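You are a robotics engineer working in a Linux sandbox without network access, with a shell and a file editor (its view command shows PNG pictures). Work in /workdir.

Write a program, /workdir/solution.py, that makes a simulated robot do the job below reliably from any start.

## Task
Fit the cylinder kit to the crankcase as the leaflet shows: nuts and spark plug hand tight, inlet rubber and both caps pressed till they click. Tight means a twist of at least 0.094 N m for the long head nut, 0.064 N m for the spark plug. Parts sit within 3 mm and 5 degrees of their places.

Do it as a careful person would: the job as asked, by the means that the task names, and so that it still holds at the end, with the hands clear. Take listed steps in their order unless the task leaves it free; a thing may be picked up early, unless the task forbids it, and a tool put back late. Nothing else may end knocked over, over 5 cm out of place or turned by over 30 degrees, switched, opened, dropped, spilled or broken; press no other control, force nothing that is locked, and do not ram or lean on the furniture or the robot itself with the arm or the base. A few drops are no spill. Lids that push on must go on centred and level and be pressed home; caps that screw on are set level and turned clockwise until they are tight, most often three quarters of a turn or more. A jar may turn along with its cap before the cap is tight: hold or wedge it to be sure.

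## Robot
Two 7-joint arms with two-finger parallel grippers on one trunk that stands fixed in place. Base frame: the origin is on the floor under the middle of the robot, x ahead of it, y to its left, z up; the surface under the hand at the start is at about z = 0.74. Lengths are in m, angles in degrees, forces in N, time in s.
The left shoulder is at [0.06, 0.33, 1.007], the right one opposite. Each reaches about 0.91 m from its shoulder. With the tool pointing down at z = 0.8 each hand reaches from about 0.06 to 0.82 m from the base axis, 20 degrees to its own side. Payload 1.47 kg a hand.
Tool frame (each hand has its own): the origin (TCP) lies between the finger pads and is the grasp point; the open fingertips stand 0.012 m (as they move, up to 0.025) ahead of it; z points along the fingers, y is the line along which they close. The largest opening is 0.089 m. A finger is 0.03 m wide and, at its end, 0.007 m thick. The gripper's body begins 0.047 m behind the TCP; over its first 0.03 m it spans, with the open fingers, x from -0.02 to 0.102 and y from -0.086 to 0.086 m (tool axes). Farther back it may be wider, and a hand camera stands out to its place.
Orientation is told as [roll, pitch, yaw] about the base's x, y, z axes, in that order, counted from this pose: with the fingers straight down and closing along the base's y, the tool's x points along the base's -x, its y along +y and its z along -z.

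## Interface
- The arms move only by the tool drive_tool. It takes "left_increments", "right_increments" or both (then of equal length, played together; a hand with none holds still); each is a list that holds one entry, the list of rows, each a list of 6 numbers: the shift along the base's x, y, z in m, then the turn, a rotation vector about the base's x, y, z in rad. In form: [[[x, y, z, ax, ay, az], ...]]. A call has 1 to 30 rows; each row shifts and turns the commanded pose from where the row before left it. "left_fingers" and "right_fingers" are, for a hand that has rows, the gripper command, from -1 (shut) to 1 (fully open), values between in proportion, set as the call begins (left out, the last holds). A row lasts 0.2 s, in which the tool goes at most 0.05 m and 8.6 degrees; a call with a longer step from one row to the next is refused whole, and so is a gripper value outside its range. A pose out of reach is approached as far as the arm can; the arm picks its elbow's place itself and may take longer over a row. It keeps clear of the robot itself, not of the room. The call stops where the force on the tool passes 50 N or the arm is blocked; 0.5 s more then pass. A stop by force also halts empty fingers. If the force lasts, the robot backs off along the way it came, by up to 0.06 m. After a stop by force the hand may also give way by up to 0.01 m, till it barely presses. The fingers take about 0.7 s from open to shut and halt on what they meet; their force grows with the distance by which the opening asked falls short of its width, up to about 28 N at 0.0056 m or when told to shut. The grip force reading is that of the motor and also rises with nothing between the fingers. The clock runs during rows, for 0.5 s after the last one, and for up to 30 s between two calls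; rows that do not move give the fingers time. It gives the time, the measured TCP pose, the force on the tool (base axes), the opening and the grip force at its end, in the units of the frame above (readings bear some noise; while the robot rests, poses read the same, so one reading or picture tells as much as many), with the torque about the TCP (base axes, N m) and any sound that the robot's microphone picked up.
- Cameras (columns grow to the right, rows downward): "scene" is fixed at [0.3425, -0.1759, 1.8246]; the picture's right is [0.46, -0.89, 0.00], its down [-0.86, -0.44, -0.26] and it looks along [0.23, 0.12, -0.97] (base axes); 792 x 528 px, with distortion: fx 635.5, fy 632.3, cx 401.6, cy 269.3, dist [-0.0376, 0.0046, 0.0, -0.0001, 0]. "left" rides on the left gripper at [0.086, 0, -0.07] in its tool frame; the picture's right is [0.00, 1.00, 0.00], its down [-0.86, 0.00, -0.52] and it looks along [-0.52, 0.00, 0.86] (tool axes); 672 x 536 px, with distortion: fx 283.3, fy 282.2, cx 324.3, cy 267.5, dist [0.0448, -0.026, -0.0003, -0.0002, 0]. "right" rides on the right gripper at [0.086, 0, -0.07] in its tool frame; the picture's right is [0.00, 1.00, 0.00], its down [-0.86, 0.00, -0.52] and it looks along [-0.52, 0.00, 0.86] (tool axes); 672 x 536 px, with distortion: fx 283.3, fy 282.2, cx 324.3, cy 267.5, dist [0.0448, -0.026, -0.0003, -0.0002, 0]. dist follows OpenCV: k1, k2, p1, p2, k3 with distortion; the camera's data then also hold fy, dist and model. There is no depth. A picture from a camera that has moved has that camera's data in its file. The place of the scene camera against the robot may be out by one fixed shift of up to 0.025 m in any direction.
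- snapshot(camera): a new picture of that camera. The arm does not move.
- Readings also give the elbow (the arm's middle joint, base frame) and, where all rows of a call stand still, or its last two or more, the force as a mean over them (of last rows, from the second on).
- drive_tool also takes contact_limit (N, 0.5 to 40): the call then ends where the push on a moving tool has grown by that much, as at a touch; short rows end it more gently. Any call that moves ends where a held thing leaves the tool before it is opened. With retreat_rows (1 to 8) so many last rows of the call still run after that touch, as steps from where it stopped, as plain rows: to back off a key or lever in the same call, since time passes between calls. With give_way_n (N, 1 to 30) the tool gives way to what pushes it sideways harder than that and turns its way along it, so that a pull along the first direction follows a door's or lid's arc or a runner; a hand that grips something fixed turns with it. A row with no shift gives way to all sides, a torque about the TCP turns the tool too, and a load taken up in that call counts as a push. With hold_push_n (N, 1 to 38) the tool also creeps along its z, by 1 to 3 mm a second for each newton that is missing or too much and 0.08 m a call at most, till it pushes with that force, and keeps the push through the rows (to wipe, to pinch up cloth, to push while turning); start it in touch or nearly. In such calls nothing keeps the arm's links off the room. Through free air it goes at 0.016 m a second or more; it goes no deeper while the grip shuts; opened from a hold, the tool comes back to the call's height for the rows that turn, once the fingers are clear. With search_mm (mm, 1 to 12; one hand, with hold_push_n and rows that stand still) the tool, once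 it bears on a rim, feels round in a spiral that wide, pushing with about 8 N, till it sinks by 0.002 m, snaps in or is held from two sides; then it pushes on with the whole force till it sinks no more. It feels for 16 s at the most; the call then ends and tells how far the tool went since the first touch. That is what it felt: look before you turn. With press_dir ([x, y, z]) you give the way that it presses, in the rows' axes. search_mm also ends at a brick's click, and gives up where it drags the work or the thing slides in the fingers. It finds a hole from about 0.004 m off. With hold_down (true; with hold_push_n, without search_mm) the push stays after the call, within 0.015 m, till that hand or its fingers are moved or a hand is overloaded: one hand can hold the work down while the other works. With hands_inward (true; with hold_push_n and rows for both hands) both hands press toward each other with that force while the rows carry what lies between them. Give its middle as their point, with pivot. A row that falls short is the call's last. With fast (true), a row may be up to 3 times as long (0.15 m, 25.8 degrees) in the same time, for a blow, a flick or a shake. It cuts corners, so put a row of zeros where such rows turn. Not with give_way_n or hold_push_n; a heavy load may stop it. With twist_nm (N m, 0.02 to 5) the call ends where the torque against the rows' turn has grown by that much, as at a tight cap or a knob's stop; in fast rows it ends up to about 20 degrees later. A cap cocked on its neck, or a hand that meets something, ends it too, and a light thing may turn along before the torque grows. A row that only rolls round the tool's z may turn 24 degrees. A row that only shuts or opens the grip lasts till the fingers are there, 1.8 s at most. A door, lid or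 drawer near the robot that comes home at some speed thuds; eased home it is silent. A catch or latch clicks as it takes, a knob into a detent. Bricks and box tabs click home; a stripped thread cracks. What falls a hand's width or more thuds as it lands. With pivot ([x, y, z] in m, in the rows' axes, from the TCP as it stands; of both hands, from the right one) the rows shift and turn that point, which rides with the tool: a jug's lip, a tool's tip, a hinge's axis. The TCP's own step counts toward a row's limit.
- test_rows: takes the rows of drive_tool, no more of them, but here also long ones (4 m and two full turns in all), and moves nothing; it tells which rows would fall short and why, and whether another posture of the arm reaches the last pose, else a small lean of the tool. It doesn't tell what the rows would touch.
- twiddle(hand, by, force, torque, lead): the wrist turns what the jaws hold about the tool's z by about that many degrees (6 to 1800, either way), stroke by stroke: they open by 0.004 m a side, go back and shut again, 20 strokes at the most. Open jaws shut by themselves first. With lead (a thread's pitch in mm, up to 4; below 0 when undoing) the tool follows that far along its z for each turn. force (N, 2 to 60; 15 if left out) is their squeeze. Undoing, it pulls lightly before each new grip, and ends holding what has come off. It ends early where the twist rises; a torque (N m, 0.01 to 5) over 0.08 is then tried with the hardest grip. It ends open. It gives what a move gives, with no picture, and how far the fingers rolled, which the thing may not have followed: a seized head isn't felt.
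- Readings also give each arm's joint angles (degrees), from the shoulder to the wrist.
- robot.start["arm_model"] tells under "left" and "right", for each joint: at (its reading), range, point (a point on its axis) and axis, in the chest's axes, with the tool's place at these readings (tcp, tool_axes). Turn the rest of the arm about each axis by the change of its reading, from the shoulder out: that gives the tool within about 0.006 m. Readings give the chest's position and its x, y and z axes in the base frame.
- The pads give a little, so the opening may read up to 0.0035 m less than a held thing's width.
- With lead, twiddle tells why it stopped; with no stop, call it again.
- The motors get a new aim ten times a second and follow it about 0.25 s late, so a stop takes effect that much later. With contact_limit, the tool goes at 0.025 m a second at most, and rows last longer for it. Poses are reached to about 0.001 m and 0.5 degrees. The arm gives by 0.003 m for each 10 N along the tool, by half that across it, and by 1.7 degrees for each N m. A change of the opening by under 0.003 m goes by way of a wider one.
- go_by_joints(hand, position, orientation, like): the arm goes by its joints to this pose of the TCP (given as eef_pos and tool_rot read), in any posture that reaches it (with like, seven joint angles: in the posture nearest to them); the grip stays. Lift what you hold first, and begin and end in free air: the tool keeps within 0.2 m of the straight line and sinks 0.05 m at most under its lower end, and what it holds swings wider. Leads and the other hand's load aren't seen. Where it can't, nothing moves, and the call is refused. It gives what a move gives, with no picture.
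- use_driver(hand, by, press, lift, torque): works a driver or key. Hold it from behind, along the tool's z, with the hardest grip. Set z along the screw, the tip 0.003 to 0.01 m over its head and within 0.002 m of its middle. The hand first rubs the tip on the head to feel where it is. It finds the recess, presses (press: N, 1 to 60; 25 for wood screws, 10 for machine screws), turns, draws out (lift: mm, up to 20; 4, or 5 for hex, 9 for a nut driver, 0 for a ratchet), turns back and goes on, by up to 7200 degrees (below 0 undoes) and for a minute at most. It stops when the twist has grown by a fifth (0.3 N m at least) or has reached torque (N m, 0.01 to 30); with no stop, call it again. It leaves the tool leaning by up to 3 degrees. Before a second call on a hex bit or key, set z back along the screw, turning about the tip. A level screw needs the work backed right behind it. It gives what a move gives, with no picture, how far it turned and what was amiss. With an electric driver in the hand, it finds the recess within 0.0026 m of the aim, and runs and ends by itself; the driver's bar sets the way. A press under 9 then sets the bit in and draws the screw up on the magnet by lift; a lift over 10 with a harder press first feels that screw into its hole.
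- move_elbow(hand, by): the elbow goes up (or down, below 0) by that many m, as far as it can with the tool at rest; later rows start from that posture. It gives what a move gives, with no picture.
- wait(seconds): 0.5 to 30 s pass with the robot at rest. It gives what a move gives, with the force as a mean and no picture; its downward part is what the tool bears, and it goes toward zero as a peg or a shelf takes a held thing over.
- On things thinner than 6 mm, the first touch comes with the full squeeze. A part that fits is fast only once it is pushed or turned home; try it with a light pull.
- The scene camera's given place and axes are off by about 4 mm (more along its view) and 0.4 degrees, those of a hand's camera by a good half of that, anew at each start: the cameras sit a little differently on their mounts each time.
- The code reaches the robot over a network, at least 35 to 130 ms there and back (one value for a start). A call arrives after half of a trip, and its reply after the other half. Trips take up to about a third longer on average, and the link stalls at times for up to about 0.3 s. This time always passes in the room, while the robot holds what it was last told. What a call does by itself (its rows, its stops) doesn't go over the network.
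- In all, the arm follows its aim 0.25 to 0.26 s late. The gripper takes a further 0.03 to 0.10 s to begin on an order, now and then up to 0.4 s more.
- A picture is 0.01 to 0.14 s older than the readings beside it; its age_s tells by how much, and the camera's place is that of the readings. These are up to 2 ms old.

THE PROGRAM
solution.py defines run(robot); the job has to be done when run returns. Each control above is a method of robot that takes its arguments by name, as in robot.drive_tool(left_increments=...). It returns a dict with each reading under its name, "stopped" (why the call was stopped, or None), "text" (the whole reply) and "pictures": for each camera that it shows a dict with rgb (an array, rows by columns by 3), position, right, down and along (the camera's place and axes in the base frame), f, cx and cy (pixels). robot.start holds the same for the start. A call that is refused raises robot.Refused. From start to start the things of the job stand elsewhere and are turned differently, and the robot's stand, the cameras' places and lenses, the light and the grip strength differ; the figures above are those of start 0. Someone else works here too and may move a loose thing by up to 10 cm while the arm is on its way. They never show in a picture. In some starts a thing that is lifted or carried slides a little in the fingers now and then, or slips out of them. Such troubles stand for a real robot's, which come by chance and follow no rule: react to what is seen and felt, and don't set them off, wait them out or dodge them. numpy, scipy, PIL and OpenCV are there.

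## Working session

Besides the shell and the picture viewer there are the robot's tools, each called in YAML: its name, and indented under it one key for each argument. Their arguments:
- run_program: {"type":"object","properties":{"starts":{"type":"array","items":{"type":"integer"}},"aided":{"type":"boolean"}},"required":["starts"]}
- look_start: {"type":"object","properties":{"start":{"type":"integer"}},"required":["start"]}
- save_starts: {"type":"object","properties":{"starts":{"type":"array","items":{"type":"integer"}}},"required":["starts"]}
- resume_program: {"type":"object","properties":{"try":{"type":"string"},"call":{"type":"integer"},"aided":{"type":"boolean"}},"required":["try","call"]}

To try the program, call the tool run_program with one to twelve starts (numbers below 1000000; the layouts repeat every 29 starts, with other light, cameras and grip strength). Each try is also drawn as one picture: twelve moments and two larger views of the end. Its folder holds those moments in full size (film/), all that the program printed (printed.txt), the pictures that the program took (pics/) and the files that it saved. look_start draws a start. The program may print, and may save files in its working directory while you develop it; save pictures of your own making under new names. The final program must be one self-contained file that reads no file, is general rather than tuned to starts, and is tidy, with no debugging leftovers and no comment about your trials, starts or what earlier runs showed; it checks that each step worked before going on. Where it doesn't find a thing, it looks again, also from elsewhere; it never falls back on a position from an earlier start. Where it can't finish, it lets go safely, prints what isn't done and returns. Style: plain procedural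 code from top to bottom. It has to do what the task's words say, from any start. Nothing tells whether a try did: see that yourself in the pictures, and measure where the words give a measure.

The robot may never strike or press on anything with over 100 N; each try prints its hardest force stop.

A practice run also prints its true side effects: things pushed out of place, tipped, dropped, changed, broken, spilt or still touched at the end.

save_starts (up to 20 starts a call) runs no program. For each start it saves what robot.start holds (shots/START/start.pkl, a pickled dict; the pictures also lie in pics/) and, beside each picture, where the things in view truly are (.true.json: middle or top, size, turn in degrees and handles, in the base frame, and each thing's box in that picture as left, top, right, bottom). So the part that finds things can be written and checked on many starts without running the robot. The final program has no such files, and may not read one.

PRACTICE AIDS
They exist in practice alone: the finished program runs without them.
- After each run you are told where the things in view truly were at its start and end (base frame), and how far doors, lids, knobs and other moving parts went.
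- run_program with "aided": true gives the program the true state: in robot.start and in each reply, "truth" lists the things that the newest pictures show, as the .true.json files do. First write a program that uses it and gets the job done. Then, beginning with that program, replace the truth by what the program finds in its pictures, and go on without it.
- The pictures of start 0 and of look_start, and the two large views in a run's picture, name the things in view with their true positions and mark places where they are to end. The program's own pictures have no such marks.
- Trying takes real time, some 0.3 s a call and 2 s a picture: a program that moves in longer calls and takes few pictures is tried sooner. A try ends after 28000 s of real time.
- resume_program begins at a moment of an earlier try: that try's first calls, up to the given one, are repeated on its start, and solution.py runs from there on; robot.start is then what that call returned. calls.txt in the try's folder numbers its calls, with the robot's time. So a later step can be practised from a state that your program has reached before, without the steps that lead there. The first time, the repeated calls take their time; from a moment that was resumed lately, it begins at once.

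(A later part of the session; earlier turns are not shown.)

```bash
cd /workdir; ls; wc -l src/*; ls runs | tail -8
```

```text
c1.py
c2.py
c3.py
c4.py
cam.py
cat.py
dev.py
e1.py
e2.py
e3.py
e4.py
ed.py
f1.py
f2.py
f3.py
f4.py
f5.py
f6.py
f7.py
f8.py
f9.py
g1.py
g10.py
g11.py
g12.py
g2.py
g3.py
g4.py
g5.py
g6.py
g7.py
g8.py
g9.py
h1.py
h2.py
h3.py
h4.py
hook.py
lg.py
lib0.py
lib1.py
m1.py
m10.py
m11.py
m12.py
m13.py
m2.pkl
m2.py
m3.pkl
m3.py
m4.py
m5.py
m6.py
m7.py
m8.py
m9.py
mk.sh
mock.py
o1.txt
o2.txt
p1.py
p2.py
p3.py
p4.py
p5.py
p6.py
pics
runs
s1.py
s2.py
sh.py
sheet.py
shots
smoke.py
solution.py
src
src_bak1
src_bak2
src_bak3
src_bak4
src_bak5
src_bak6
src_bak7
start0
t1.py
t2.py
t3.py
t4.py
t5.py
t6.py
tab.py
truthlib.py
v
v1.py
v2.py
w
x1.py
x10.py
x11.py
x12.py
x13.py
x14.py
x2.py
x3.py
x4.py
x5.py
x6.py
x7.py
x8.py
x9.py
xlib.py
  154 src/a_geom.py
  162 src/b_parts.py
  119 src/c_fit.py
  134 src/d_arm.py
  318 src/e_find.py
  181 src/f_room.py
   99 src/g_survey.py
  264 src/h_plan.py
  194 src/i_handle.py
  142 src/j_insert.py
  118 src/k_main.py
 1885 total
037_start105
037_start112
037_start127
037_start128
038_start200
038_start201
038_start202
038_start203
```

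```bash
cd /workdir; cat src/a_geom.py src/b_parts.py src/c_fit.py
```

```text
from collections import Counter
from contextlib import suppress
from functools import lru_cache, partial
from itertools import product, takewhile
from types import SimpleNamespace as Record

import cv2
import numpy as np
from scipy.linalg import block_diag, eigvalsh
from scipy.spatial.transform import Rotation

MM = 0.001
X, Y, Z = np.eye(3)


# ---------------------------------------------------------------- poses

def unit(v):
    return v / np.maximum(np.linalg.norm(v, axis=-1, keepdims=True), 1e-12)


def dot(a, b):
    return (a * b).sum(-1)


def turn(axis, degrees):
    return Rotation.from_rotvec(np.radians(degrees) * unit(np.asarray(axis, float))).as_matrix()


def pose(position=(0, 0, 0), axes=np.eye(3)):
    T = np.eye(4)
    T[:3, :3], T[:3, 3] = axes, position
    return T


def inverse(T):
    return pose(-T[:3, :3].T @ T[:3, 3], T[:3, :3].T)


def carry(T, points):
    return np.asarray(points) @ T[:3, :3].T + T[:3, 3]


def shifted(T, by):
    return pose(T[:3, 3] + by, T[:3, :3])


def nudged(T, step):
    """T shifted by step[:3] and turned about its origin by the rotation vector step[3:]."""
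    return pose(T[:3, 3] + step[:3], Rotation.from_rotvec(step[3:]).as_matrix() @ T[:3, :3])


def difference(T, start):
    """The step for which nudged(start, step) is T."""
    spin = Rotation.from_matrix(T[:3, :3] @ start[:3, :3].T).as_rotvec()
    return np.r_[T[:3, 3] - start[:3, 3], spin]


def angle(a, b):
    return np.degrees(np.arccos(np.clip(dot(unit(a), unit(b)), -1, 1)))


def heading(v):
    return np.degrees(np.arctan2(v[..., 1], v[..., 0]))


# ---------------------------------------------------------------- shapes (sizes in mm)
# A shape is a set of convex hulls, each with its planes and corners, and points along the edges.

def circle(diameter, x=0, y=0):
    n = 16 if diameter < 12 else 24 if diameter < 30 else 40
    a = 2 * np.pi * (np.arange(n) + 0.5) / n
    return diameter / (1 + np.cos(np.pi / n)) * np.c_[np.cos(a), np.sin(a)] + [x, y]


def hexagon(across_flats):
    a = np.radians(np.arange(0, 360, 60))
    return across_flats / np.sqrt(3) * np.c_[np.cos(a), np.sin(a)]


def oblong(length, width, x=0, y=0, corner=0):
    n = 5 if corner else 1
    a = np.radians((np.arange(4)[:, None] * 90 + np.linspace(0, 90, n)).ravel())
    signs = np.repeat([[1, 1], [-1, 1], [-1, -1], [1, -1]], n, 0)
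    return signs * [length / 2 - corner, width / 2 - corner] + corner * np.c_[np.cos(a), np.sin(a)] + [x, y]


def edge_points(a, b, n0, n1, sharp):
    """Points along the edges a-b, each with its direction and the normals of the faces that meet there."""
    counts = np.ceil(np.linalg.norm(b - a, axis=1) / (2.03 * MM)).astype(int)
    i = np.repeat(np.arange(len(a)), counts)
    along = (np.arange(len(i)) - (np.cumsum(counts) - counts)[i] + 0.5) / counts[i]
    return np.c_[a[i] + along[:, None] * (b - a)[i], unit(b - a)[i], n0[i], n1[i], sharp[i]]


def solid(*levels, creases=True):
    """A body through convex outlines, given as outline, height, outline, height... from below."""
    rings = MM * np.array([np.c_[o, np.full(len(o), z)] for o, z in zip(levels[::2], levels[1::2])])
    ahead = np.roll(rings, -1, 1)
    sides = unit(np.cross(ahead[1:] - rings[:-1], rings[1:] - ahead[:-1]))
    faces = np.concatenate([0 * sides[:1] - Z, sides, 0 * sides[:1] + Z])
    a, b, n0, n1 = (np.concatenate([u.reshape(-1, 3), v.reshape(-1, 3)]) for u, v in (
        (rings, rings[:-1]), (ahead, rings[1:]), (faces[:-1], sides), (faces[1:], np.roll(sides, 1, 1))))
    layers = [(n, low, high) for n, low, high in zip(sides, rings, rings[1:]) if high[0, 2] > low[0, 2]]
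    return Record(edges=edge_points(a, b, n0, n1, creases & (angle(n0, n1) > 40)),
                  hulls=[np.vstack([np.c_[n, dot(n, low)], [0, 0, -1, -low[0, 2]], [0, 0, 1, high[0, 2]]])
                         for n, low, high in layers],
                  corners=[np.vstack([low, high]) for _, low, high in layers])


def prism(outline, low, high, creases=True):
    return solid(outline, low, outline, high, creases=creases)


def turned(*profile, creases=True):
    """A round body, given as diameter, height, diameter, height... from below."""
    outline = circle(max(profile[::2])) / max(profile[::2])
    return solid(*[v if i % 2 else v * outline for i, v in enumerate(profile)], creases=creases)


def rim(outline, height, facing=1):
    """The edge of a hole in a face that looks up (or down)."""
    a = MM * np.c_[outline, np.full(len(outline), height)]
    n = 0 * a + facing * Z
    return Record(edges=edge_points(a, np.roll(a, -1, 0), n, n, np.ones(len(a))), hulls=[], corners=[])


def placed(shape, T):
    R, p = T[:3, :3], T[:3, 3]
    edges = shape.edges.copy()
    edges[:, :12] = (edges[:, :12].reshape(-1, 4, 3) @ R.T).reshape(-1, 12)
    edges[:, :3] += p
    hulls = [np.c_[h[:, :3] @ R.T, h[:, 3] + h[:, :3] @ R.T @ p] for h in shape.hulls]
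    return Record(edges=edges, hulls=hulls, corners=[carry(T, c) for c in shape.corners])


def joined(*shapes):
    return Record(edges=np.vstack([s.edges for s in shapes]), hulls=[h for s in shapes for h in s.hulls],
                  corners=[c for s in shapes for c in s.corners])


def hidden(points, eye, hulls, skin=0.2 * MM):
    """Which points one of the convex hulls hides from the eye."""
    if not hulls or not len(points):
        return np.zeros(len(points), bool)
    planes = np.vstack(hulls).astype(np.float32)
    starts = np.cumsum([0] + [len(h) for h in hulls[:-1]])
    here = planes[:, :3] @ points.T.astype(np.float32) - planes[:, 3:] + np.float32(skin)
    there = planes[:, :3] @ np.float32(eye)[:, None] - planes[:, 3:] + np.float32(skin)
    rise = there - here
    crossing = -here / np.where(rise == 0, np.float32(1e-12), rise)
    enter = np.maximum.reduceat(np.where(rise < 0, crossing, 0), starts)
    leave = np.minimum.reduceat(np.where(rise >= 0, crossing, 1), starts)
    return (enter < leave).any(0)
# ---------------------------------------------------------------- the kit (sizes in mm)

TABLE, BOARD, DECK = 0.740, 0.749, 0.832
STUDS = [(23, 23), (-23, -23), (23, -23), (-23, 23)]      # the first two take the dowels
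STUD_TOP, PORT_X, PORT_TOP = 93.6, 82, -16
SIDEWAYS = turn(X, 90)
DOWN = np.diag([-1.0, 1.0, -1.0])                         # the tool's axes with the fingers straight down


def fingertip(width):
    """How far the fingertips stand ahead of the TCP at that opening."""
    return np.sqrt(0.055 ** 2 - (width / 2 - 0.009) ** 2) - 0.030


def plain(shape):
    """The shape as something that only hides what lies behind it."""
    return Record(edges=shape.edges[:0], hulls=shape.hulls, corners=shape.corners)


def holes(diameter, height, facing=1):
    return [rim(circle(diameter, x, y), height, facing) for x, y in STUDS]


def washer_shape(outside, inside, height):
    return joined(prism(circle(outside), 0, height), rim(circle(inside), height), rim(circle(inside), 0, -1))


CRANKCASE = joined(
    prism(oblong(189, 139, 28), -92, -80), prism(oblong(72, 70.4, corner=6.4), -17, 0),
    rim(circle(47), 0), prism(circle(37.4), 3, 44), *[prism(circle(5.1, x, y), 0, STUD_TOP, False) for x, y in STUDS],
    prism(oblong(53.7, 44.1, PORT_X), -41, PORT_TOP), rim(oblong(27, 21, PORT_X), PORT_TOP),
    plain(prism(oblong(78, 68), -80, -17)), plain(prism(oblong(76, 48, 72), -80, -26)),
    plain(placed(turned(58, 0, 58, 56), pose([0, 0, -46 * MM], SIDEWAYS))),
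    plain(placed(turned(20, -62, 20, 64), pose([0, 0, -46 * MM], SIDEWAYS))))

BARREL = joined(
    prism(oblong(89.6, 83.8, corner=11.6), 15, 66), plain(prism(oblong(56, 56), 5, 16)), prism(oblong(61, 61, corner=4), 0, 7),
    prism(circle(45.3), -15, 0), prism(circle(44.6), 66, 68.5), rim(circle(40.2), 68.5),
    *holes(9.4, 66), *holes(9.6, 0, -1),
    placed(joined(turned(30.5, 20, 30.5, 56, 33.5, 56, 33.5, 61), rim(circle(21.5), 61)), pose([0, 0, 27.5 * MM], SIDEWAYS)))

HEAD = joined(
    prism(oblong(89.4, 83.4, corner=11.6), 0, 14), prism(circle(25.8), 14, 25.6), rim(circle(15.3), 25.6), *holes(7.6, 14),
    *[prism(oblong(2.2, length, side * x), 14, 25.5) for side in (1, -1) for x, length in ((35, 71.3), (42.4, 61.3))],
    *[prism(oblong(2.2, 23.5, x, y), 14, 25.5) for x in (-11, -3.7, 3.7, 11) for y in (-28.8, 28.8)])

LEFT_BOARD = joined(
    prism(oblong(280, 220), -9, 0), prism(oblong(22, 28, 105, 62), 0, 8), prism(oblong(32, 36, 43, 62), 0, 26),
    prism(circle(38, 45, -45), 0, 10), *[prism(circle(4.4, -108, y), 0, 5) for y in (40, 78)],
    *[plain(prism(oblong(4, 28, x, 63), 0, 7.5)) for x in (-58, -12)],
    *[plain(prism(oblong(4, 52, x, -51), 0, 7.5)) for x in (-112, -58)])

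RIGHT_BOARD = joined(
    prism(oblong(280, 220), -9, 0), *[prism(oblong(70, 4, 75, y), 0, 6) for y in (12, 78)],
    prism(oblong(23, 23, -5, -70), 0, 14), prism(circle(10.4, 60, -70), 0, 12),
    *[prism(circle(4.3, -62, y), 0, 7) for y in (78, 36, -6, -48)],
    *[plain(prism(circle(6, -108, y), 0, 12)) for y in (78, 36, -6, -48)])

HOLDERS = {'base gasket': [('left board', -85, -51)], 'head gasket': [('left board', -35, 63)],
           'washer': [('right board', -108, y) for y in (78, 36, -6, -48)]}      # they lie 8 mm over the board

LEAFLET = joined(placed(prism(oblong(3, 420, 1.5), 2, 302), pose([0, 0, 3.5 * MM], turn(Y, 30))),
                 plain(prism(oblong(160, 420, 85), 0, 4)))


def hold(width, height, pitches=(0,), pad=0, aside=0, spins=(0,), cost=0, grazes=False):
    """Ways to hold a part across that width. The point of the fingertips' edge that is pad from its middle lies
    at that height of the part and aside of its axis, while the tool leans by a pitch, one way or the other.
    grazes: the fingertips slide on what the part lies on."""
    found = []
    for spin, pitch, side in product(spins, pitches, (1, -1)):
        if side > 0 or pitch or pad or aside:
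            axes = turn(Y, -side * pitch) @ DOWN
            tcp = np.array([-side * aside, 0, height]) * MM - axes @ [side * pad * MM, 0, fingertip(width * MM)]
            found.append(Record(tool=pose(axes=turn(Z, spin)) @ pose(tcp, axes), width=width * MM, cost=cost,
                                straight=pitch < 5 and not (pad or aside), grazes=grazes))
    return found


def graze(width):
    """Ways to hold a thin part that lies flat: only the corners of the pads get down far enough."""
    return hold(width, 0.8, (25, 38), 15.2, cost=4, grazes=True)


def kind(shape, colour, size, symmetry, rests, *holds, count=1, filled=0.7):
    """symmetry: the turn about its axis after which it looks the same. rests: how else than upright it may lie.
    filled: how much of its outline shows its colour."""
    return Record(shape=shape, colour=colour, size=size * MM, symmetry=symmetry, rests=[np.eye(3), *rests],
                  holds=sum(holds, []), count=count, filled=filled)


ROUND, LYING, ON_FLAT = 15, turn(Y, 90), turn(Y, 90) @ turn(Z, 30)
KINDS = {
    'dowel': kind(
        washer_shape(9, 6.2, 15.6), 'brass', 10, ROUND, [LYING],
        hold(9, 7, (0, 15, 30, 45), 7), count=2, filled=0.4),
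    'base gasket': kind(
        joined(prism(oblong(61, 61, corner=3), 0, 1.5), rim(circle(47.2), 1.5), *holes(10.1, 1.5)), 'mint', 66, 90, [],
        hold(61, -3), hold(61, -2.5, (15, 30, 45), 6, 12), graze(61), filled=0.2),
    'barrel': kind(
        BARREL, 'steel', 80, 360, [LYING],
        hold(83.8, 45, spins=(0, 180)), hold(83.8, 46, (15, 30), spins=(0, 180)),
        hold(83.8, 42, (35, 45, 55), 0, 12, (0, 180))),
    'head gasket': kind(
        washer_shape(55, 45.8, 1.5), 'copper', 60, ROUND, [],
        hold(55, -2), hold(55, -2, (15, 30), 9), graze(55), filled=0.25),
    'head': kind(
        HEAD, 'steel', 80, 180, [],
        hold(25.8, 16, spins=[90]), hold(25.8, 18.5, (15, 30), 9, spins=[90]), hold(83.4, 7, (0, 15, 30, 45), 7, cost=1)),
    'washer': kind(
        washer_shape(14.8, 7.2, 1.6), 'steel', 15, ROUND, [turn(X, 48), turn(X, 68)],
        hold(14.8, -2.2, (30, 40), 12), hold(14.8, -1.5, cost=2), graze(14.8), count=4),
    'nut': kind(
        joined(prism(circle(13), 0, 9), prism(hexagon(13), 9, 26.7), rim(circle(6.5), 0, -1)), 'zinc', 15, 60, [ON_FLAT],
        hold(13, 14.5), hold(13, 14, (15, 30, 45), 7), hold(15, 14.5, spins=[30], cost=2),
        hold(13, 14.5, (1.5, 3), cost=3), count=4),
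    'spark plug': kind(
        joined(prism(circle(13.5), 0, 12.5), prism(hexagon(20.9), 12.5, 22.7),
               turned(18, 22.7, 16, 27.5, 12, 27.5, 12, 54.5, 8.3, 56.6, 6.3, 56.6, 6.3, 63.8)), 'steel', 24, 60,
        [turn(Y, 7.6) @ ON_FLAT],
        hold(12, 35, spins=(0, 15, 30, 45)), hold(12, 38, (15, 35, 55), spins=(0, 30)), hold(12, 35, [3], cost=3)),
    'plug cap': kind(
        turned(20.7, 0, 20.7, 29.5, 17.7, 33.3, 17.7, 43, 9.8, 49.8), 'red', 22, ROUND, [LYING],
        hold(20.7, 12), hold(20.7, 17, (15, 35, 55))),
    'reed block': kind(
        joined(prism(oblong(46, 38), 0, 7.5), rim(oblong(19.2, 13), 7.5),
               solid(oblong(25, 3.3), -24.5, oblong(26, 20), -3.5, oblong(26, 20), 0)),
        'black', 40, 180, [turn(X, 54.7), turn(Y, 66.8)],
        hold(38, 1.5, [0], 0, 10), hold(38, 0, (15, 30, 45), 7, 5), hold(46, 1.5, spins=[90], cost=1)),
    'inlet rubber': kind(
        joined(prism(oblong(46, 37.5), 0, 3.4), turned(29.2, 3.4, 29.2, 31.9, 26.2, 33.4), rim(circle(21.2), 33.4),
               prism(circle(29.6), 11, 18.2), prism(oblong(18, 12), -6.8, 0)),
        'black', 40, 180, [turn(X, 28), turn(Y, 26), turn(X, 98), turn(Y, 106)],
        hold(29.2, 12, spins=range(0, 180, 15)), hold(29.2, 14, (15, 35, 55), 4, spins=range(0, 180, 30))),
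    'inlet cap': kind(
        prism(circle(34.6), 0, 11.9), 'yellow', 34, ROUND, [],
        hold(34.6, 3), hold(34.6, 4, (15, 30), 10)),
}


def step(name, x, y, seat, entry, drop=0, guide=None, thread=None, clicks=0, push=5, play=0, proud=0):
    """Where a part goes on the crankcase. entry: the height of the part at which it may first touch.
    drop: how far it may be left to slide home. guide: the part that it must be in line with, if not the crankcase.
    thread: pitch, twist and the height at which it takes. clicks: how many parts have clicked once it has.
    push: the force with which it is put in. play: how far aside it may be when it is let go, if nothing guides it yet.
    proud: how high it may hang on the studs, out of the fingers' reach, for a later part to press it home."""
    return Record(name=name, seat=pose(np.array([x, y, seat]) * MM), entry=(entry - seat) * MM, drop=drop * MM,
                  guide=guide, thread=thread, clicks=clicks, push=push, play=play * MM, proud=proud * MM)


STEPS = [*[step('dowel', x, y, -6, STUD_TOP, 70, push=3, proud=7) for x, y in STUDS[:2]],
         step('base gasket', 0, 0, 0, STUD_TOP, 62, push=3, play=0.5, proud=14),
         step('barrel', 0, 0, 1.8, STUD_TOP, push=6),
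         step('head gasket', 0, 0, 68, STUD_TOP, 8, 'barrel', push=3, play=0.4),
         step('head', 0, 0, 70, STUD_TOP, push=6),
         *[step('washer', x, y, 84, STUD_TOP, 16, push=2, proud=9) for x, y in STUDS],
         *[step('nut', x, y, 85.4, STUD_TOP, thread=Record(pitch=1, twist=0.15, start=5.9 * MM), push=3) for x, y in STUDS],
         step('spark plug', 0, 0, 84.6, 95.6, 0, 'head', Record(pitch=1.25, twist=0.12, start=9.1 * MM), push=3),
         step('plug cap', 0, 0, 119.5, 148.4, 0, 'head', clicks=1, push=8),
         step('reed block', PORT_X, 0, PORT_TOP, PORT_TOP + 24.5, 6, push=4),
         step('inlet rubber', PORT_X, 0, -7.4, -1.5, 0, 'reed block', clicks=2, push=5),
         step('inlet cap', PORT_X, 0, 16.4, 26, 0, 'inlet rubber', clicks=3, push=3)]
# ---------------------------------------------------------------- pictures

CAMERA_MOUNT = pose([0.086, 0, -0.07], turn(Y, -31.16) @ turn(Z, 90))
MOUNT_ERROR = {'left': np.eye(4), 'right': np.eye(4)}


def make_view(picture, hand):
    rgb = picture['rgb'].astype(np.float32)
    smooth, light = cv2.GaussianBlur(rgb, (0, 0), 0.7), cv2.GaussianBlur(rgb, (0, 0), 5) + 20
    slopes = [cv2.Scharr(smooth, cv2.CV_32F, dx, 1 - dx, scale=1 / 32) / light for dx in (1, 0)]
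    axes = Rotation.from_matrix(np.array([picture[k] for k in ('right', 'down', 'along')]).T).as_matrix()
    return Record(hand=hand, rgb=rgb, slopes=slopes, given=pose(picture['position'], axes),
                  focal=np.array([picture['f'], picture['fy']]), centre=np.array([picture['cx'], picture['cy']]),
                  dist=np.array(picture['dist']))


def camera(view):
    return view.given @ MOUNT_ERROR[view.hand]


def pixels(view, points):
    """Where points, given in the camera's own axes, fall in the picture."""
    x, y = (points[..., i] / np.maximum(points[..., 2], 0.01) for i in (0, 1))
    k1, k2, p1, p2, k3 = view.dist
    r2 = np.minimum(x * x + y * y, 2.6)
    gain = 1 + r2 * (k1 + r2 * (k2 + r2 * k3))
    return view.centre + view.focal * np.stack([x * gain + 2 * p1 * x * y + p2 * (r2 + 2 * x * x),
                                                y * gain + 2 * p2 * x * y + p1 * (r2 + 2 * y * y)], -1)


def project(view, points):
    return pixels(view, carry(inverse(camera(view)), points))


def sight_lines(view, uv):
    K = np.array([[view.focal[0], 0, view.centre[0]], [0, view.focal[1], view.centre[1]], [0, 0, 1]])
    xy = cv2.undistortPoints(np.reshape(uv, (-1, 1, 2)).astype(float), K, view.dist)[:, 0]
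    return unit(np.c_[xy, np.ones(len(xy))]) @ camera(view)[:3, :3].T


def in_picture(view, uv, margin=4):
    return ((uv > margin) & (uv < np.array(view.rgb.shape[1::-1]) - 1 - margin)).all(-1)


def sample(image, uv):
    uv = uv.astype(np.float32)
    return cv2.remap(image, uv[..., 0], uv[..., 1], cv2.INTER_LINEAR, borderMode=cv2.BORDER_REPLICATE)


def visible_edges(shape, T, view, screens=(), most=700):
    """Row numbers of the shape's edge points that show in the view."""
    eye = camera(view)[:3, 3]
    own_eye = carry(inverse(T), eye)
    e = shape.edges
    sight = own_eye - e[:, :3]
    front0, front1 = dot(sight, e[:, 6:9]) > 0, dot(sight, e[:, 9:12]) > 0
    rows = np.flatnonzero((front0 != front1) | (front0 & (e[:, 12] > 0)))
    rows = rows[np.abs(dot(unit(sight[rows]), e[rows, 3:6])) < 0.985]
    rows = rows[in_picture(view, project(view, carry(T, e[rows, :3])))]
    if len(rows) > most:
        rows = rows[np.random.default_rng(0).permutation(len(rows))[:most]]
    rows = rows[~hidden(e[rows, :3], own_eye, shape.hulls)]
    return rows[~hidden(carry(T, e[rows, :3]), eye, [*view.gripper.hulls, *screens])]


def match_edges(view, edges, T, spread):
    """For each edge point: its place before the camera, its normal in the picture,
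    how many pixels along that normal the best edge lies, and how well that one fits."""
    seen = inverse(camera(view)) @ T
    points = carry(seen, edges[:, :3])
    uv = pixels(view, points)
    along = unit(pixels(view, points + 0.1 * MM * edges[:, 3:6] @ seen[:3, :3].T) - uv)
    normal = np.c_[-along[:, 1], along[:, 0]]
    reach = int(2.5 * spread + 2)
    steps = np.arange(-reach, reach + 1.0)
    gx, gy = (sample(s, uv[:, None] + steps[:, None] * normal[:, None]) for s in view.slopes)
    nx, ny = normal.T.astype(np.float32)[:, :, None, None]
    across, aside = gx * nx + gy * ny, gx * ny - gy * nx
    strength, slant = (np.sqrt(np.einsum('ijk,ijk->ij', g, g)) for g in (across, aside))
    before, middle, after = strength[:, :-2], strength[:, 1:-1], strength[:, 2:]
    offset = steps[1:-1] + 0.5 * (before - after) / np.minimum(before + after - 2 * middle, -1e-6)
    clear = np.maximum(middle - 1.5 * slant[:, 1:-1], 0) * (middle >= before) * (middle > after)
    merit = clear ** 2 / (clear ** 2 + 0.04 ** 2) * np.exp(-0.5 * (offset / spread) ** 2)
    best = np.arange(len(edges)), merit.argmax(1)
    return points, normal, np.where(merit[best] > 0, offset[best], 0), merit[best]


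def fit(shape, T, views, slack, spreads=(4, 3, 2, 1.5, 1, 1, 1), screens=(), axes=np.eye(3), calibrate=False, most=700):
    """Moves the shape from T until its edges lie on those in the views. slack is how far it may plausibly
    go along and about each of the axes (mm, degrees). Gives the pose, as score the share of
    the edges found (for the direction in which it is least), and as evidence how many more than by chance."""
    start, hand = T, views[0].hand
    slack = np.reshape([slack, (3, 3, 3, 0.4, 0.4, 0.4)][:1 + calibrate], (-1, 2, 3)) * [[MM], [np.radians(1)]]
    stiffness = block_diag(*[axes / s ** 2 @ axes.T for s in slack.reshape(-1, 3)])
    for i, spread in enumerate(spreads):
        if i % 3 == 0:
            shown = [shape.edges[visible_edges(shape, T, v, screens, most)] for v in views]
        H, evidence, found, sought = stiffness.copy(), 0, np.zeros((2, 2)), 4 * np.eye(2)
        g = -H @ np.r_[difference(T, start), difference(MOUNT_ERROR[hand], np.eye(4)) if calibrate else []]
        for view, edges in zip(views, shown):
            if len(edges):
                points, normal, offset, merit = match_edges(view, edges, T, spread)
                pull = normal * view.focal / points[:, 2:]
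                pull = np.c_[pull, -dot(pull, points[:, :2]) / points[:, 2]]
                world = pull @ camera(view)[:3, :3].T
                J = np.c_[world, np.cross(edges[:, :3] @ T[:3, :3].T, world)]
                if calibrate:
                    J = np.c_[J, -pull, -np.cross(points, pull)]
                weighted = J.T * merit / (2 + spread ** 2)
                H += weighted @ J
                g += weighted @ offset
                evidence += (merit - 0.25).sum()
                across = unit(world[:, :2])
                found, sought = found + across.T * merit @ across, sought + across.T @ across
        step = np.linalg.solve(H, g)
        T = nudged(T, step[:6])
        if calibrate:
            MOUNT_ERROR[hand] = nudged(MOUNT_ERROR[hand], step[6:])
    return Record(T=T, score=eigvalsh(found, sought)[0], evidence=evidence)
```

```bash
cd /workdir; cat src/d_arm.py src/e_find.py
```

```text
# ---------------------------------------------------------------- the arms

ROBOT = Record(link=None, now=None, clicks=0)                  # clicks: how many parts were heard to snap home and not to pop out
SIDE, OTHER = {'left': 1, 'right': -1}, {'left': 'right', 'right': 'left'}
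SHOULDER = {hand: np.array([0.06, side * 0.33, 1.007]) for hand, side in SIDE.items()}
UPPER_ARM, FOREARM = 0.2977, 0.3512
STILL, WIDE = [np.zeros(6)], 0.089


class Trouble(Exception):
    """A step went wrong and has to be tried anew."""


class Refusal(Trouble):
    """The robot would not do a call."""


def listen(reply):
    heard = reply['text'].partition('heard:')[2].split('\n')[0]
    ROBOT.clicks += heard.count('snap') + heard.count('click') - heard.count('pop')
    return reply


def call(control, **arguments):
    try:
        ROBOT.now = listen(getattr(ROBOT.link, control)(**arguments))
    except ROBOT.link.Refused as reason:
        raise Refusal(reason) from None
    if 'left the tool' in (ROBOT.now['stopped'] or ''):
        raise Trouble('the part slipped from the fingers')
    return ROBOT.now


def tool(hand):
    spin = Rotation.from_euler('xyz', ROBOT.now[hand + '_tool_rot'], degrees=True)
    return pose(ROBOT.now[hand + '_eef_pos'], spin.as_matrix() @ DOWN)


def opening(hand):
    return ROBOT.now[hand + '_width']


def force(hand):
    return np.array(ROBOT.now[hand + '_wrist_force'])


def gripper_boxes(width):
    """The hand as boxes in the tool's frame (lowest and highest corner): fingers, links, body, camera, wrist."""
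    w, tip = width / 2 / MM, fingertip(width) / MM
    side = [(-15.7, w, tip - 43, 15.7, w + 6.7, tip), (-10.5, w, tip - 45, 10.5, w + 13, tip - 8),
            (-15, min(w, 0.7 * w + 2), -50, 15, w + 20, tip - 42), (-9, w + 10, tip - 70, 9, w + 32, tip - 46),
            (-9, w + 25, tip - 92, 9, min(w + 52, 87), tip - 54)]
    sides = [box for x0, y0, z0, x1, y1, z1 in side for box in ((x0, y0, z0, x1, y1, z1), (x0, -y1, z0, x1, -y0, z1))]
    body = [(-21, -53, -60, 21, 53, -47), (-28, -53, -75, 28, 53, -57), (-37, -53, -160, 37, 53, -72),
            (-56, -20, -119, -30, 20, -78), (35, -6, -125, 80, 6, -85), (73, -15, -80, 100, 15, -61),
            (80, -15, -98, 110, 15, -75), (-48, -48, -300, 48, 48, -150)]
    return MM * np.array(sides + body).reshape(-1, 2, 3)


def gripper_shape(T, width, margin=1.0 * MM):
    """What the hand hides from its own camera."""
    boxes = gripper_boxes(width)[:12] + [[-margin], [margin]]
    normals = np.vstack([T[:3, :3].T, -T[:3, :3].T])
    return Record(hulls=[np.c_[normals, np.r_[high, -low] + normals @ T[:3, 3]] for low, high in boxes],
                  corners=list(carry(T, box_corners(boxes))))


def box_corners(boxes):
    return boxes[:, np.indices((2, 2, 2)).reshape(3, 8).T, range(3)]


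def posture(hand, T):
    """The arm with its elbow up and the tool at T: joint angles, stretch, elbow and wrist."""
    x, z = T[..., :3, 0], T[..., :3, 2]
    flange = T[..., :3, 3] - 0.247 * z - SHOULDER[hand]
    fore = unit(flange * [1, 1, 0])
    for _ in range(12):
        aside = unit(fore - dot(fore, z)[..., None] * z)
        wrist = flange - 0.076 * aside
        stretch, out = np.linalg.norm(wrist, axis=-1), unit(wrist * [1, 1, 0])
        slope, d = np.arctan2(wrist[..., 2], dot(wrist, out)), np.clip(stretch, 0.06, 0.6487)
        upper = slope + np.arccos((UPPER_ARM ** 2 + d ** 2 - FOREARM ** 2) / (2 * UPPER_ARM * d))
        lower = slope - np.arccos((FOREARM ** 2 + d ** 2 - UPPER_ARM ** 2) / (2 * FOREARM * d)) - np.radians(12.75)
        fore = np.cos(lower)[..., None] * out + np.sin(lower)[..., None] * Z
    elbow = UPPER_ARM * (np.cos(upper)[..., None] * out + np.sin(upper)[..., None] * Z)
    upper = upper + np.radians(10.16)
    hinge, knuckle, s = np.cross(Z, out), unit(np.cross(fore, z)), -SIDE[hand]
    joints = [s * np.arctan2(out[..., 1], out[..., 0]), np.pi / 2 - upper, 0 * upper, upper - lower,
              s * np.arctan2(dot(np.cross(hinge, knuckle), fore), dot(hinge, knuckle)),
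              np.arccos(np.clip(dot(fore, z), -1, 1)), s * np.arctan2(dot(np.cross(aside, x), z), dot(aside, x))]
    return np.degrees(np.stack(joints, -1)), stretch, elbow + SHOULDER[hand], wrist + SHOULDER[hand]


def drive(hand, rows, width=None, **options):
    """Plays rows of steps; gives why the robot stopped, or None."""
    if width is not None:
        options[hand + '_fingers'] = float(np.clip(width / 0.0445 - 1, -1, 1))
    for i in range(0, len(rows), 30):
        options[hand + '_increments'] = [[[float(v) for v in row] for row in rows[i:i + 30]]]
        if call('drive_tool', **options)['stopped']:
            break
    return ROBOT.now['stopped']


def steps_between(start, end, pace=0.04):
    step = difference(end, start)
    n = int(max(np.linalg.norm(step[:3]) / pace, np.linalg.norm(step[3:]) / np.radians(8.2))) + 1
    return [step / n] * n


def glide(hand, T, pace=0.04, **options):
    return drive(hand, steps_between(tool(hand), T, pace) + 2 * STILL, **options)


def set_fingers(hand, width):
    return drive(hand, 3 * STILL, width)


def jump(hand, T):
    """Goes to T joint by joint, into the posture with the elbow up."""
    spin = Rotation.from_matrix(T[:3, :3] @ DOWN).as_euler('xyz', degrees=True)
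    try:
        call('go_by_joints', hand=hand, position=T[:3, 3].tolist(), orientation=spin.tolist(),
             like=posture(hand, T)[0].tolist())
    except Refusal:
        return False
    return not ROBOT.now['stopped']


def photograph(hand):
    view = make_view(listen(ROBOT.link.snapshot(camera=hand))['pictures'][hand], hand)
    view.given = tool(hand) @ CAMERA_MOUNT
    view.gripper = gripper_shape(tool(hand), opening(hand))
    return view
# ---------------------------------------------------------------- finding things

# Ranges of log(red/green), log(blue/green) and log(green), counted from the colour of the table.
COLOURS = {
    'green': (-0.07, 0.10, -0.10, 0.09, -9, 9), 'blue': (-0.2, 0.17, 0.22, 9, -9, 9),
    'mint': (-0.25, -0.05, -0.14, 0.0, -0.3, 9), 'copper': (0.47, 0.85, -0.6, -0.08, -9, 9),
    'brass': (0.03, 0.62, -1.5, -0.27, -9, 9), 'zinc': (-0.03, 0.43, -0.48, -0.08, -9, 9),
    'red': (0.85, 9, -9, 9, -9, 9), 'yellow': (0.3, 0.85, -9, -0.6, -0.4, 9),
    'black': (0.14, 0.40, 0.03, 0.32, -9, 0.0), 'grey': (0.14, 0.43, -0.08, 0.26, -9, 9)}
TINTS = {'left': 0, 'right': 0}
CELL = 3 * MM
GRID = np.stack(np.meshgrid(np.arange(0.15, 1.05, CELL), np.arange(-0.85, 0.75, CELL), indexing='ij'), -1)
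LEVEL, FREE = (3, 3, 0.3, 0.2, 0.2, 8), (3, 3, 3, 6, 6, 8)      # slack of a fit

# fixtures: the crankcase, boards and leaflet. loose and fitted: the parts. mistaken: what a closer look did not
# bear out. table: its edges. lost: the hand and the place at which a part last went missing.
WORLD = Record(fixtures={}, loose=[], fitted=[], mistaken=[], table=None, lost=None)
LOAD = {'left': None, 'right': None}                            # what each hand holds: the part and its pose in the tool


def thing(name, shape, T, score=1.0):
    return Record(name=name, shape=shape, T=T, score=score, body=placed(shape, T), relief=None, views=[])


def everything(*skip):
    return [item for item in (*WORLD.fixtures.values(), *WORLD.loose, *WORLD.fitted) if all(item is not s for s in skip)]


def middle(item):
    corners = np.vstack(item.body.corners)
    return (corners.min(0) + corners.max(0)) / 2


def outline(item):
    """A few points on the thing's edges."""
    return item.body.edges[::len(item.body.edges) // 60 + 1, :3]


def uncovered(view, shapes):
    """1 for the pixels that none of the shapes covers."""
    mask = np.ones(view.rgb.shape[:2], np.float32)
    for corners in (c for shape in shapes for c in shape.corners):
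        cv2.fillConvexPoly(mask, cv2.convexHull(project(view, corners).clip(-2000, 2000).astype(np.int32)), 0)
    return mask


def prepare(view):
    """Adds to the view its colours and the run of its edges, and counts its colours toward the camera's tint."""
    r, g, b = np.moveaxis(np.log(cv2.GaussianBlur(view.rgb, (0, 0), 0.8) + 3), -1, 0)
    view.tones, view.colours = np.dstack([r - g, b - g, g]), {}
    view.free = cv2.erode(uncovered(view, [view.gripper]), np.ones((11, 11)))
    u, w, _ = view.tones[(view.free > 0) & (g > 3.5)][::7].T
    TINTS[view.hand] += np.histogram2d(u, w, 100, [[-0.6, 0.4]] * 2)[0]
    gx, gy = view.slopes
    run = np.dstack([dot(gx, gx) - dot(gy, gy), 2 * dot(gx, gy)])
    size = np.hypot(run[..., 0], run[..., 1])
    view.busy = size / (size + 0.05 ** 2)
    view.run = cv2.GaussianBlur(run * (view.free / (size + 0.05 ** 2))[..., None], (0, 0), 1.5)
    return view


def table_tone(hand):
    """The table's colour in that hand's camera: the commonest one that has the boards' colour beside it."""
    counts = np.sqrt(cv2.GaussianBlur(TINTS[hand], (0, 0), 1.5))
    both = counts[:55, :65] * counts[28:83, 7:72]
    return -0.595 + 0.01 * np.array(np.unravel_index(both.argmax(), both.shape))


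def coloured(view, colour):
    """1 for the pixels that have that colour."""
    if colour not in view.colours:
        table = [] if colour == 'green' else view.tones[..., 2][coloured(view, 'green') * view.free > 0]
        tone = np.r_[table_tone(view.hand), np.median(table) if len(table) > 5000 else 4.6]
        limits = COLOURS['grey' if colour == 'steel' else colour] + tone.repeat(2)
        view.colours[colour] = cv2.inRange(view.tones, limits[::2], limits[1::2])
    return view.colours[colour] / np.float32(255)


def ground_plan(views, colour, height, masks=None):
    """For each cell of GRID, the share of the views that see that colour there, at that height. Near views count more."""
    rough = np.dstack([GRID[::10, ::10], np.full(GRID[::10, ::10].shape[:2], height)])
    index = np.stack(np.indices(GRID.shape[:2])[::-1], -1) / 10
    total = 0
    for view, mask in zip(views, masks or [v.free for v in views]):
        nearness = np.minimum(0.35 / np.linalg.norm(rough - camera(view)[:3, 3], axis=-1), 1) ** 4
        there = sample(np.dstack([project(view, rough), nearness]).astype(np.float32), index)
        shown = coloured(view, colour) * (view.busy if colour == 'steel' else 1)
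        total = total + there[..., 2:] * cv2.remap(np.dstack([shown * mask, mask]), there[..., :2], None, cv2.INTER_LINEAR)
    return total[..., 0] / (total[..., 1] + 0.15)


def peaks(answer, apart, most, least):
    """The highest cells of the answer, some way apart."""
    answer, found = answer.copy(), []
    while len(found) < most and answer.max() > least:
        i, j = np.unravel_index(answer.argmax(), answer.shape)
        found.append((i, j))
        cv2.circle(answer, (int(j), int(i)), int(apart / CELL), -1.0, -1)
    return found


def rectangles(plan, length, width, yaws, most=1, open_back=False):
    """Poses of rectangles (sizes in mm) that stand out of the plan."""
    reach = int(np.hypot(length, width) * MM / 2 / CELL) + 8
    answers = []
    for yaw in yaws:
        offsets = (np.stack(np.indices((2 * reach + 1,) * 2), -1) - reach) * CELL / MM @ turn(Z, yaw)[:2, :2]
        out = (np.abs(offsets) - [length / 2, width / 2]).max(-1)
        counted = offsets[..., 0] < (0 if open_back else np.inf)
        inside, outside = (out < 0) & (out > -25) & counted, (out > 0) & (out < 15) & counted
        answers.append(cv2.filter2D(plan, -1, np.float32(inside / inside.sum() - outside / outside.sum())))
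    return [pose([*GRID[cell], 0], turn(Z, yaws[np.array([a[cell] for a in answers]).argmax()]))
            for cell in peaks(np.max(answers, 0), 0.8 * width * MM, most, 0.1)]


def best_views(views, point, screens=(), most=4):
    """The nearest views in which the point shows."""
    ranked = []
    for view in views:
        eye, uv = camera(view)[:3, 3], project(view, point)
        if (dot(point - eye, camera(view)[:3, 2]) > 0 and in_picture(view, uv, 12) and view.free[int(uv[1]), int(uv[0])]
                and not hidden(point[None], eye, screens)[0]):
            ranked.append((np.linalg.norm(point - eye), len(ranked), view))
    return [view for _, _, view in sorted(ranked)[:most]]


def fit_fixture(name, shape, guesses, views):
    fits = [fit(shape, T, views, (8, 8, 0.3, 0.1, 0.1, 5), (8, 8, 6, 4, 3, 2, 1.5, 1, 1), most=300) for T in guesses]
    best = max(fits, key=lambda f: f.evidence)
    return thing(name, shape, best.T, best.score)


def find_crankcase(views):
    plates = rectangles(ground_plan(views, 'blue', TABLE + 0.012), 189, 139, range(0, 180, 4))
    guesses = [T @ pose([0, 0, DECK], turn(Z, yaw)) @ pose([-0.028, 0, 0]) for T in plates for yaw in (0, 180)]
    found = fit_fixture('crankcase', CRANKCASE, guesses, views) if guesses else None
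    return found if found and found.score > 0.18 else None


def find_surroundings(views):
    """Enters the table's edges, the boards and the leaflet in WORLD."""
    green = ground_plan(views, 'green', TABLE)
    green = cv2.morphologyEx(np.uint8(green > 0.5), cv2.MORPH_OPEN, np.ones((5, 5)))
    xs, ys = GRID[green.sum(1) > 50, 0, 0], GRID[0, green.sum(0) > 40, 1]
    WORLD.table = Record(front=xs.min(), right=ys.min(), left=ys.max())
    inside = (GRID[..., 0] > xs.min()) & (GRID[..., 1] > ys.min()) & (GRID[..., 1] < ys.max())
    grey = ground_plan(views, 'grey', BOARD) * inside
    back = GRID[..., 0] > xs.min() + 0.35
    printed = (grey + ground_plan(views, 'blue', BOARD) - green) * back
    for T in rectangles(printed, 80, 420, range(-45, 46, 3), open_back=True):
        WORLD.fixtures['leaflet'] = fit_fixture('leaflet', LEAFLET, [T @ pose([-0.041, 0, TABLE])], views)
    boards = sorted(rectangles(grey * (GRID[..., 0] < xs.min() + 0.42), 280, 220, range(-45, 46, 3), 2), key=lambda T: -T[1, 3])
    for T, name, shape in zip(boards, ('left board', 'right board'), (LEFT_BOARD, RIGHT_BOARD)):
        WORLD.fixtures[name] = fit_fixture(name, shape, [shifted(T, BOARD * Z)], views)


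def boards():
    return [item for item in everything() if item.name.endswith('board')]


def screens_for(point, skip=None):
    """The hulls of the other things that may stand between a camera and the point. A board hides only what lies beside it."""
    plates = [board.body.hulls[0] for board in boards()]
    return [hull for hull in plates if 0 < (hull[:4, :3] @ point - hull[:4, 3]).max() < 0.03] + [
        hull for item in everything(skip, *boards()) for hull, corners in zip(item.body.hulls, item.body.corners)
        if corners[:, 2].max() > point[2] - 0.03 and np.linalg.norm(corners.mean(0) - point) < 0.2]


def resting(shape, axes, spot):
    """The pose in which the shape, so turned, stands with its middle on the spot."""
    corners = np.vstack(shape.corners) @ axes.T
    low, high = corners.min(0), corners.max(0)
    return pose(spot - [*(low + high)[:2] / 2, low[2]], axes)


def rough_poses(kind, spot, views, screens, most=3):
    """Poses near the spot in which the part's edges run best with those in the views."""
    reach, pace = 6 * MM + kind.size * 0.3, 1.8 * MM + kind.size / 70
    steps = np.arange(-reach, reach + MM, pace)
    offsets = np.array(list(product(steps, steps, (0, BOARD - TABLE, 17 * MM))))
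    ranked = []
    for i, rest in enumerate(kind.rests):
        period = 360 if i else min(kind.symmetry, 180)
        for yaw in np.arange(0, period, 7.5 if kind.size > 0.05 and period > ROUND else 15):
            T = resting(kind.shape, turn(Z, yaw) @ rest, np.r_[spot, TABLE])
            total, count = np.zeros(len(offsets)), 20
            for view in views:
                edges = kind.shape.edges[visible_edges(kind.shape, shifted(T, 9 * MM * Z), view, screens, 90)]
                if len(edges):
                    points = carry(T, edges[:, :3])
                    uv = project(view, points)
                    u, v = unit(project(view, points + 0.1 * MM * edges[:, 3:6] @ T[:3, :3].T) - uv).T
                    moves = project(view, points.mean(0) + offsets) - project(view, points.mean(0))
                    total += np.einsum('ijk,jk->i', sample(view.run, uv + moves[:, None]), np.c_[v * v - u * u, -2 * u * v])
                    count += len(edges)
            ranked.append((-total.max() / count, len(ranked), shifted(T, offsets[total.argmax()])))
    return [T for _, _, T in sorted(ranked)[:most]]


def colour_share(item, views):
    """How much of what the views show of the part has its colour."""
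    shown = area = 1e-6
    for view in views:
        mask = (1 - uncovered(view, [item.body])) * view.free
        shown, area = shown + (mask * coloured(view, KINDS[item.name].colour)).sum(), area + mask.sum()
    return shown / area


def best_fit(shape, guesses, views, screens):
    return max((fit(shape, T, views, FREE, (3, 2, 2, 1.5, 1, 1), screens) for T in guesses), key=lambda f: f.evidence)


def polished(name, found, views, screens):
    """Tries whether the part fits better leaning a little, or turned by quarters."""
    kind = KINDS[name]
    centre = pose(np.vstack(kind.shape.corners).mean(0) * Z)
    for turns in ([turn(axis, 11) for axis in (X, Y, -X, -Y)], [turn(Z, a) for a in range(90, kind.symmetry, 90)]) * 2:
        guesses = [found.T] + [found.T @ centre @ pose(axes=R) @ inverse(centre) for R in turns]
        found = best_fit(kind.shape, guesses, views, screens)
    return found


def unexplained(view):
    """1 for the pixels that show the table, a board or the crankcase's plate and nothing that is known to stand there."""
    table, eye = WORLD.table, camera(view)[:3, 3]
    flat = ('left board', 'right board', 'crankcase')
    mask = view.free * uncovered(view, [Record(corners=item.body.corners[item.name in flat:]) for item in everything()])
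    for board in boards():
        for uv in project(view, board.body.edges[:, :3]).clip(-50, 2000):
            cv2.circle(mask, (int(uv[0]), int(uv[1])), 3, 0, -1)
    uv = np.stack(np.indices(mask[::8, ::8].shape)[::-1], -1) * 8 + 4
    sights = sight_lines(view, uv).reshape(*uv.shape[:2], 3)
    x, y, _ = np.moveaxis(eye + sights * (TABLE - eye[2]) / np.minimum(sights[..., 2:], -0.01), -1, 0)
    inside = (x > table.front - 0.04) & (x < table.front + 0.6) & (y > table.right + 0.02) & (y < table.left + 0.05)
    return mask * cv2.resize(np.float32(inside), mask.shape[::-1])


def on_table(points):
    table, x, y = WORLD.table, points[..., 0], points[..., 1]
    return (x > table.front - 0.01) & (x < table.front + 0.53) & (y > table.right + 0.03) & (y < table.left + 0.02)


def seeds(name, views, masks, most):
    """The spots of the table that look most like the part."""
    kind = KINDS[name]
    height = np.ptp(np.vstack(kind.shape.corners)[:, 2])
    plan = np.max([ground_plan(views, kind.colour, TABLE + 5 * MM + share * height, masks) for share in (0.25, 0.7)], 0)
    width = kind.size / CELL
    answer = (cv2.GaussianBlur(plan, (0, 0), width / 4) - 0.7 * cv2.GaussianBlur(plan, (0, 0), width / 1.5)) * on_table(GRID)
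    return [np.r_[GRID[cell], BOARD + height / 2] for cell in peaks(answer, 0.7 * kind.size + 6 * MM, most, 0.05)]


def grounded(shape, T):
    """The pose, lifted if the shape would dip into the table or a board."""
    dips = np.array([TABLE, BOARD]) - carry(T, np.vstack(shape.corners))[:, 2].min()
    return shifted(T, dips[(dips > 0) & (dips < 4 * MM)].sum() * Z)


def rated(name, found, views):
    """The fit as a thing, whose score also tells how well its colour agrees."""
    item = thing(name, KINDS[name].shape, grounded(KINDS[name].shape, found.T))
    item.colour = colour_share(item, views)
    sunk = any((board.body.hulls[0] @ np.r_[middle(item), -1]).max() < -MM for board in boards())
    item.score = found.score * min(item.colour / KINDS[name].filled, 1) * (on_table(middle(item)) and not sunk)
    return item


def candidate(name, point, views):
    """The part as it fits best near the point, or None."""
    kind, screens = KINDS[name], screens_for(point)
    near = best_views(views, point, screens)
    if not near:
        return None
    found = best_fit(kind.shape, rough_poses(kind, point[:2], near, screens), near, screens)
    if kind.size > 0.03 and found.score > 0.12:
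        found = polished(name, found, near, screens)
    return rated(name, found, near)


def on_holders(name, views):
    """The part as it fits on each of the holders that the boards have for it."""
    for board, x, y in HOLDERS.get(name, []):
        if board in WORLD.fixtures:
            T = WORLD.fixtures[board].T @ pose([x * MM, y * MM, 8 * MM])
            screens = screens_for(T[:3, 3])
            near = best_views(views, T[:3, 3], screens)
            if near:
                yield rated(name, fit(KINDS[name].shape, T, near, LEVEL, (2, 2, 1.5, 1, 1), screens), near)


def overlapping(a, b):
    apart = np.linalg.norm((middle(a) - middle(b))[:2])
    return (apart < 0.3 * (KINDS[a.name].size + KINDS[b.name].size) + 3 * MM
            or any((hull[:, :3] @ middle(a) - hull[:, 3]).max() < 2 * MM for hull in b.body.hulls))


def missing(name):
    held = [load.item for load in LOAD.values() if load]
    return KINDS[name].count - sum(item.name == name for item in WORLD.loose + WORLD.fitted + held)


def accept(found):
    """Enters the best of the parts found in WORLD, as far as they are missing."""
    for item in sorted(filter(None, found), key=lambda item: -item.score * item.colour ** 0.5):
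        clash = any(overlapping(item, other) for other in WORLD.loose + [o for o in WORLD.mistaken if o.name == item.name])
        if item.score > 0.16 and missing(item.name) and not clash:
            WORLD.loose.append(item)


def find_parts(views):
    """Searches the views for the parts that are missing, the most telling ones first."""
    for group in (('plug cap', 'inlet cap'), ('reed block', 'inlet rubber'), ('barrel', 'head'),
                  ('head gasket', 'base gasket', 'washer'), ('nut', 'dowel'), ('spark plug',)):
        accept([item for name in group if missing(name) for item in on_holders(name, views)])
        names = [name for name in group if missing(name)]
        masks = [unexplained(view) for view in views if names]
        accept([candidate(name, point, views) for name in names
                for point in seeds(name, views, masks, missing(name) + (7 if KINDS[name].size < 0.03 else 3))])
```

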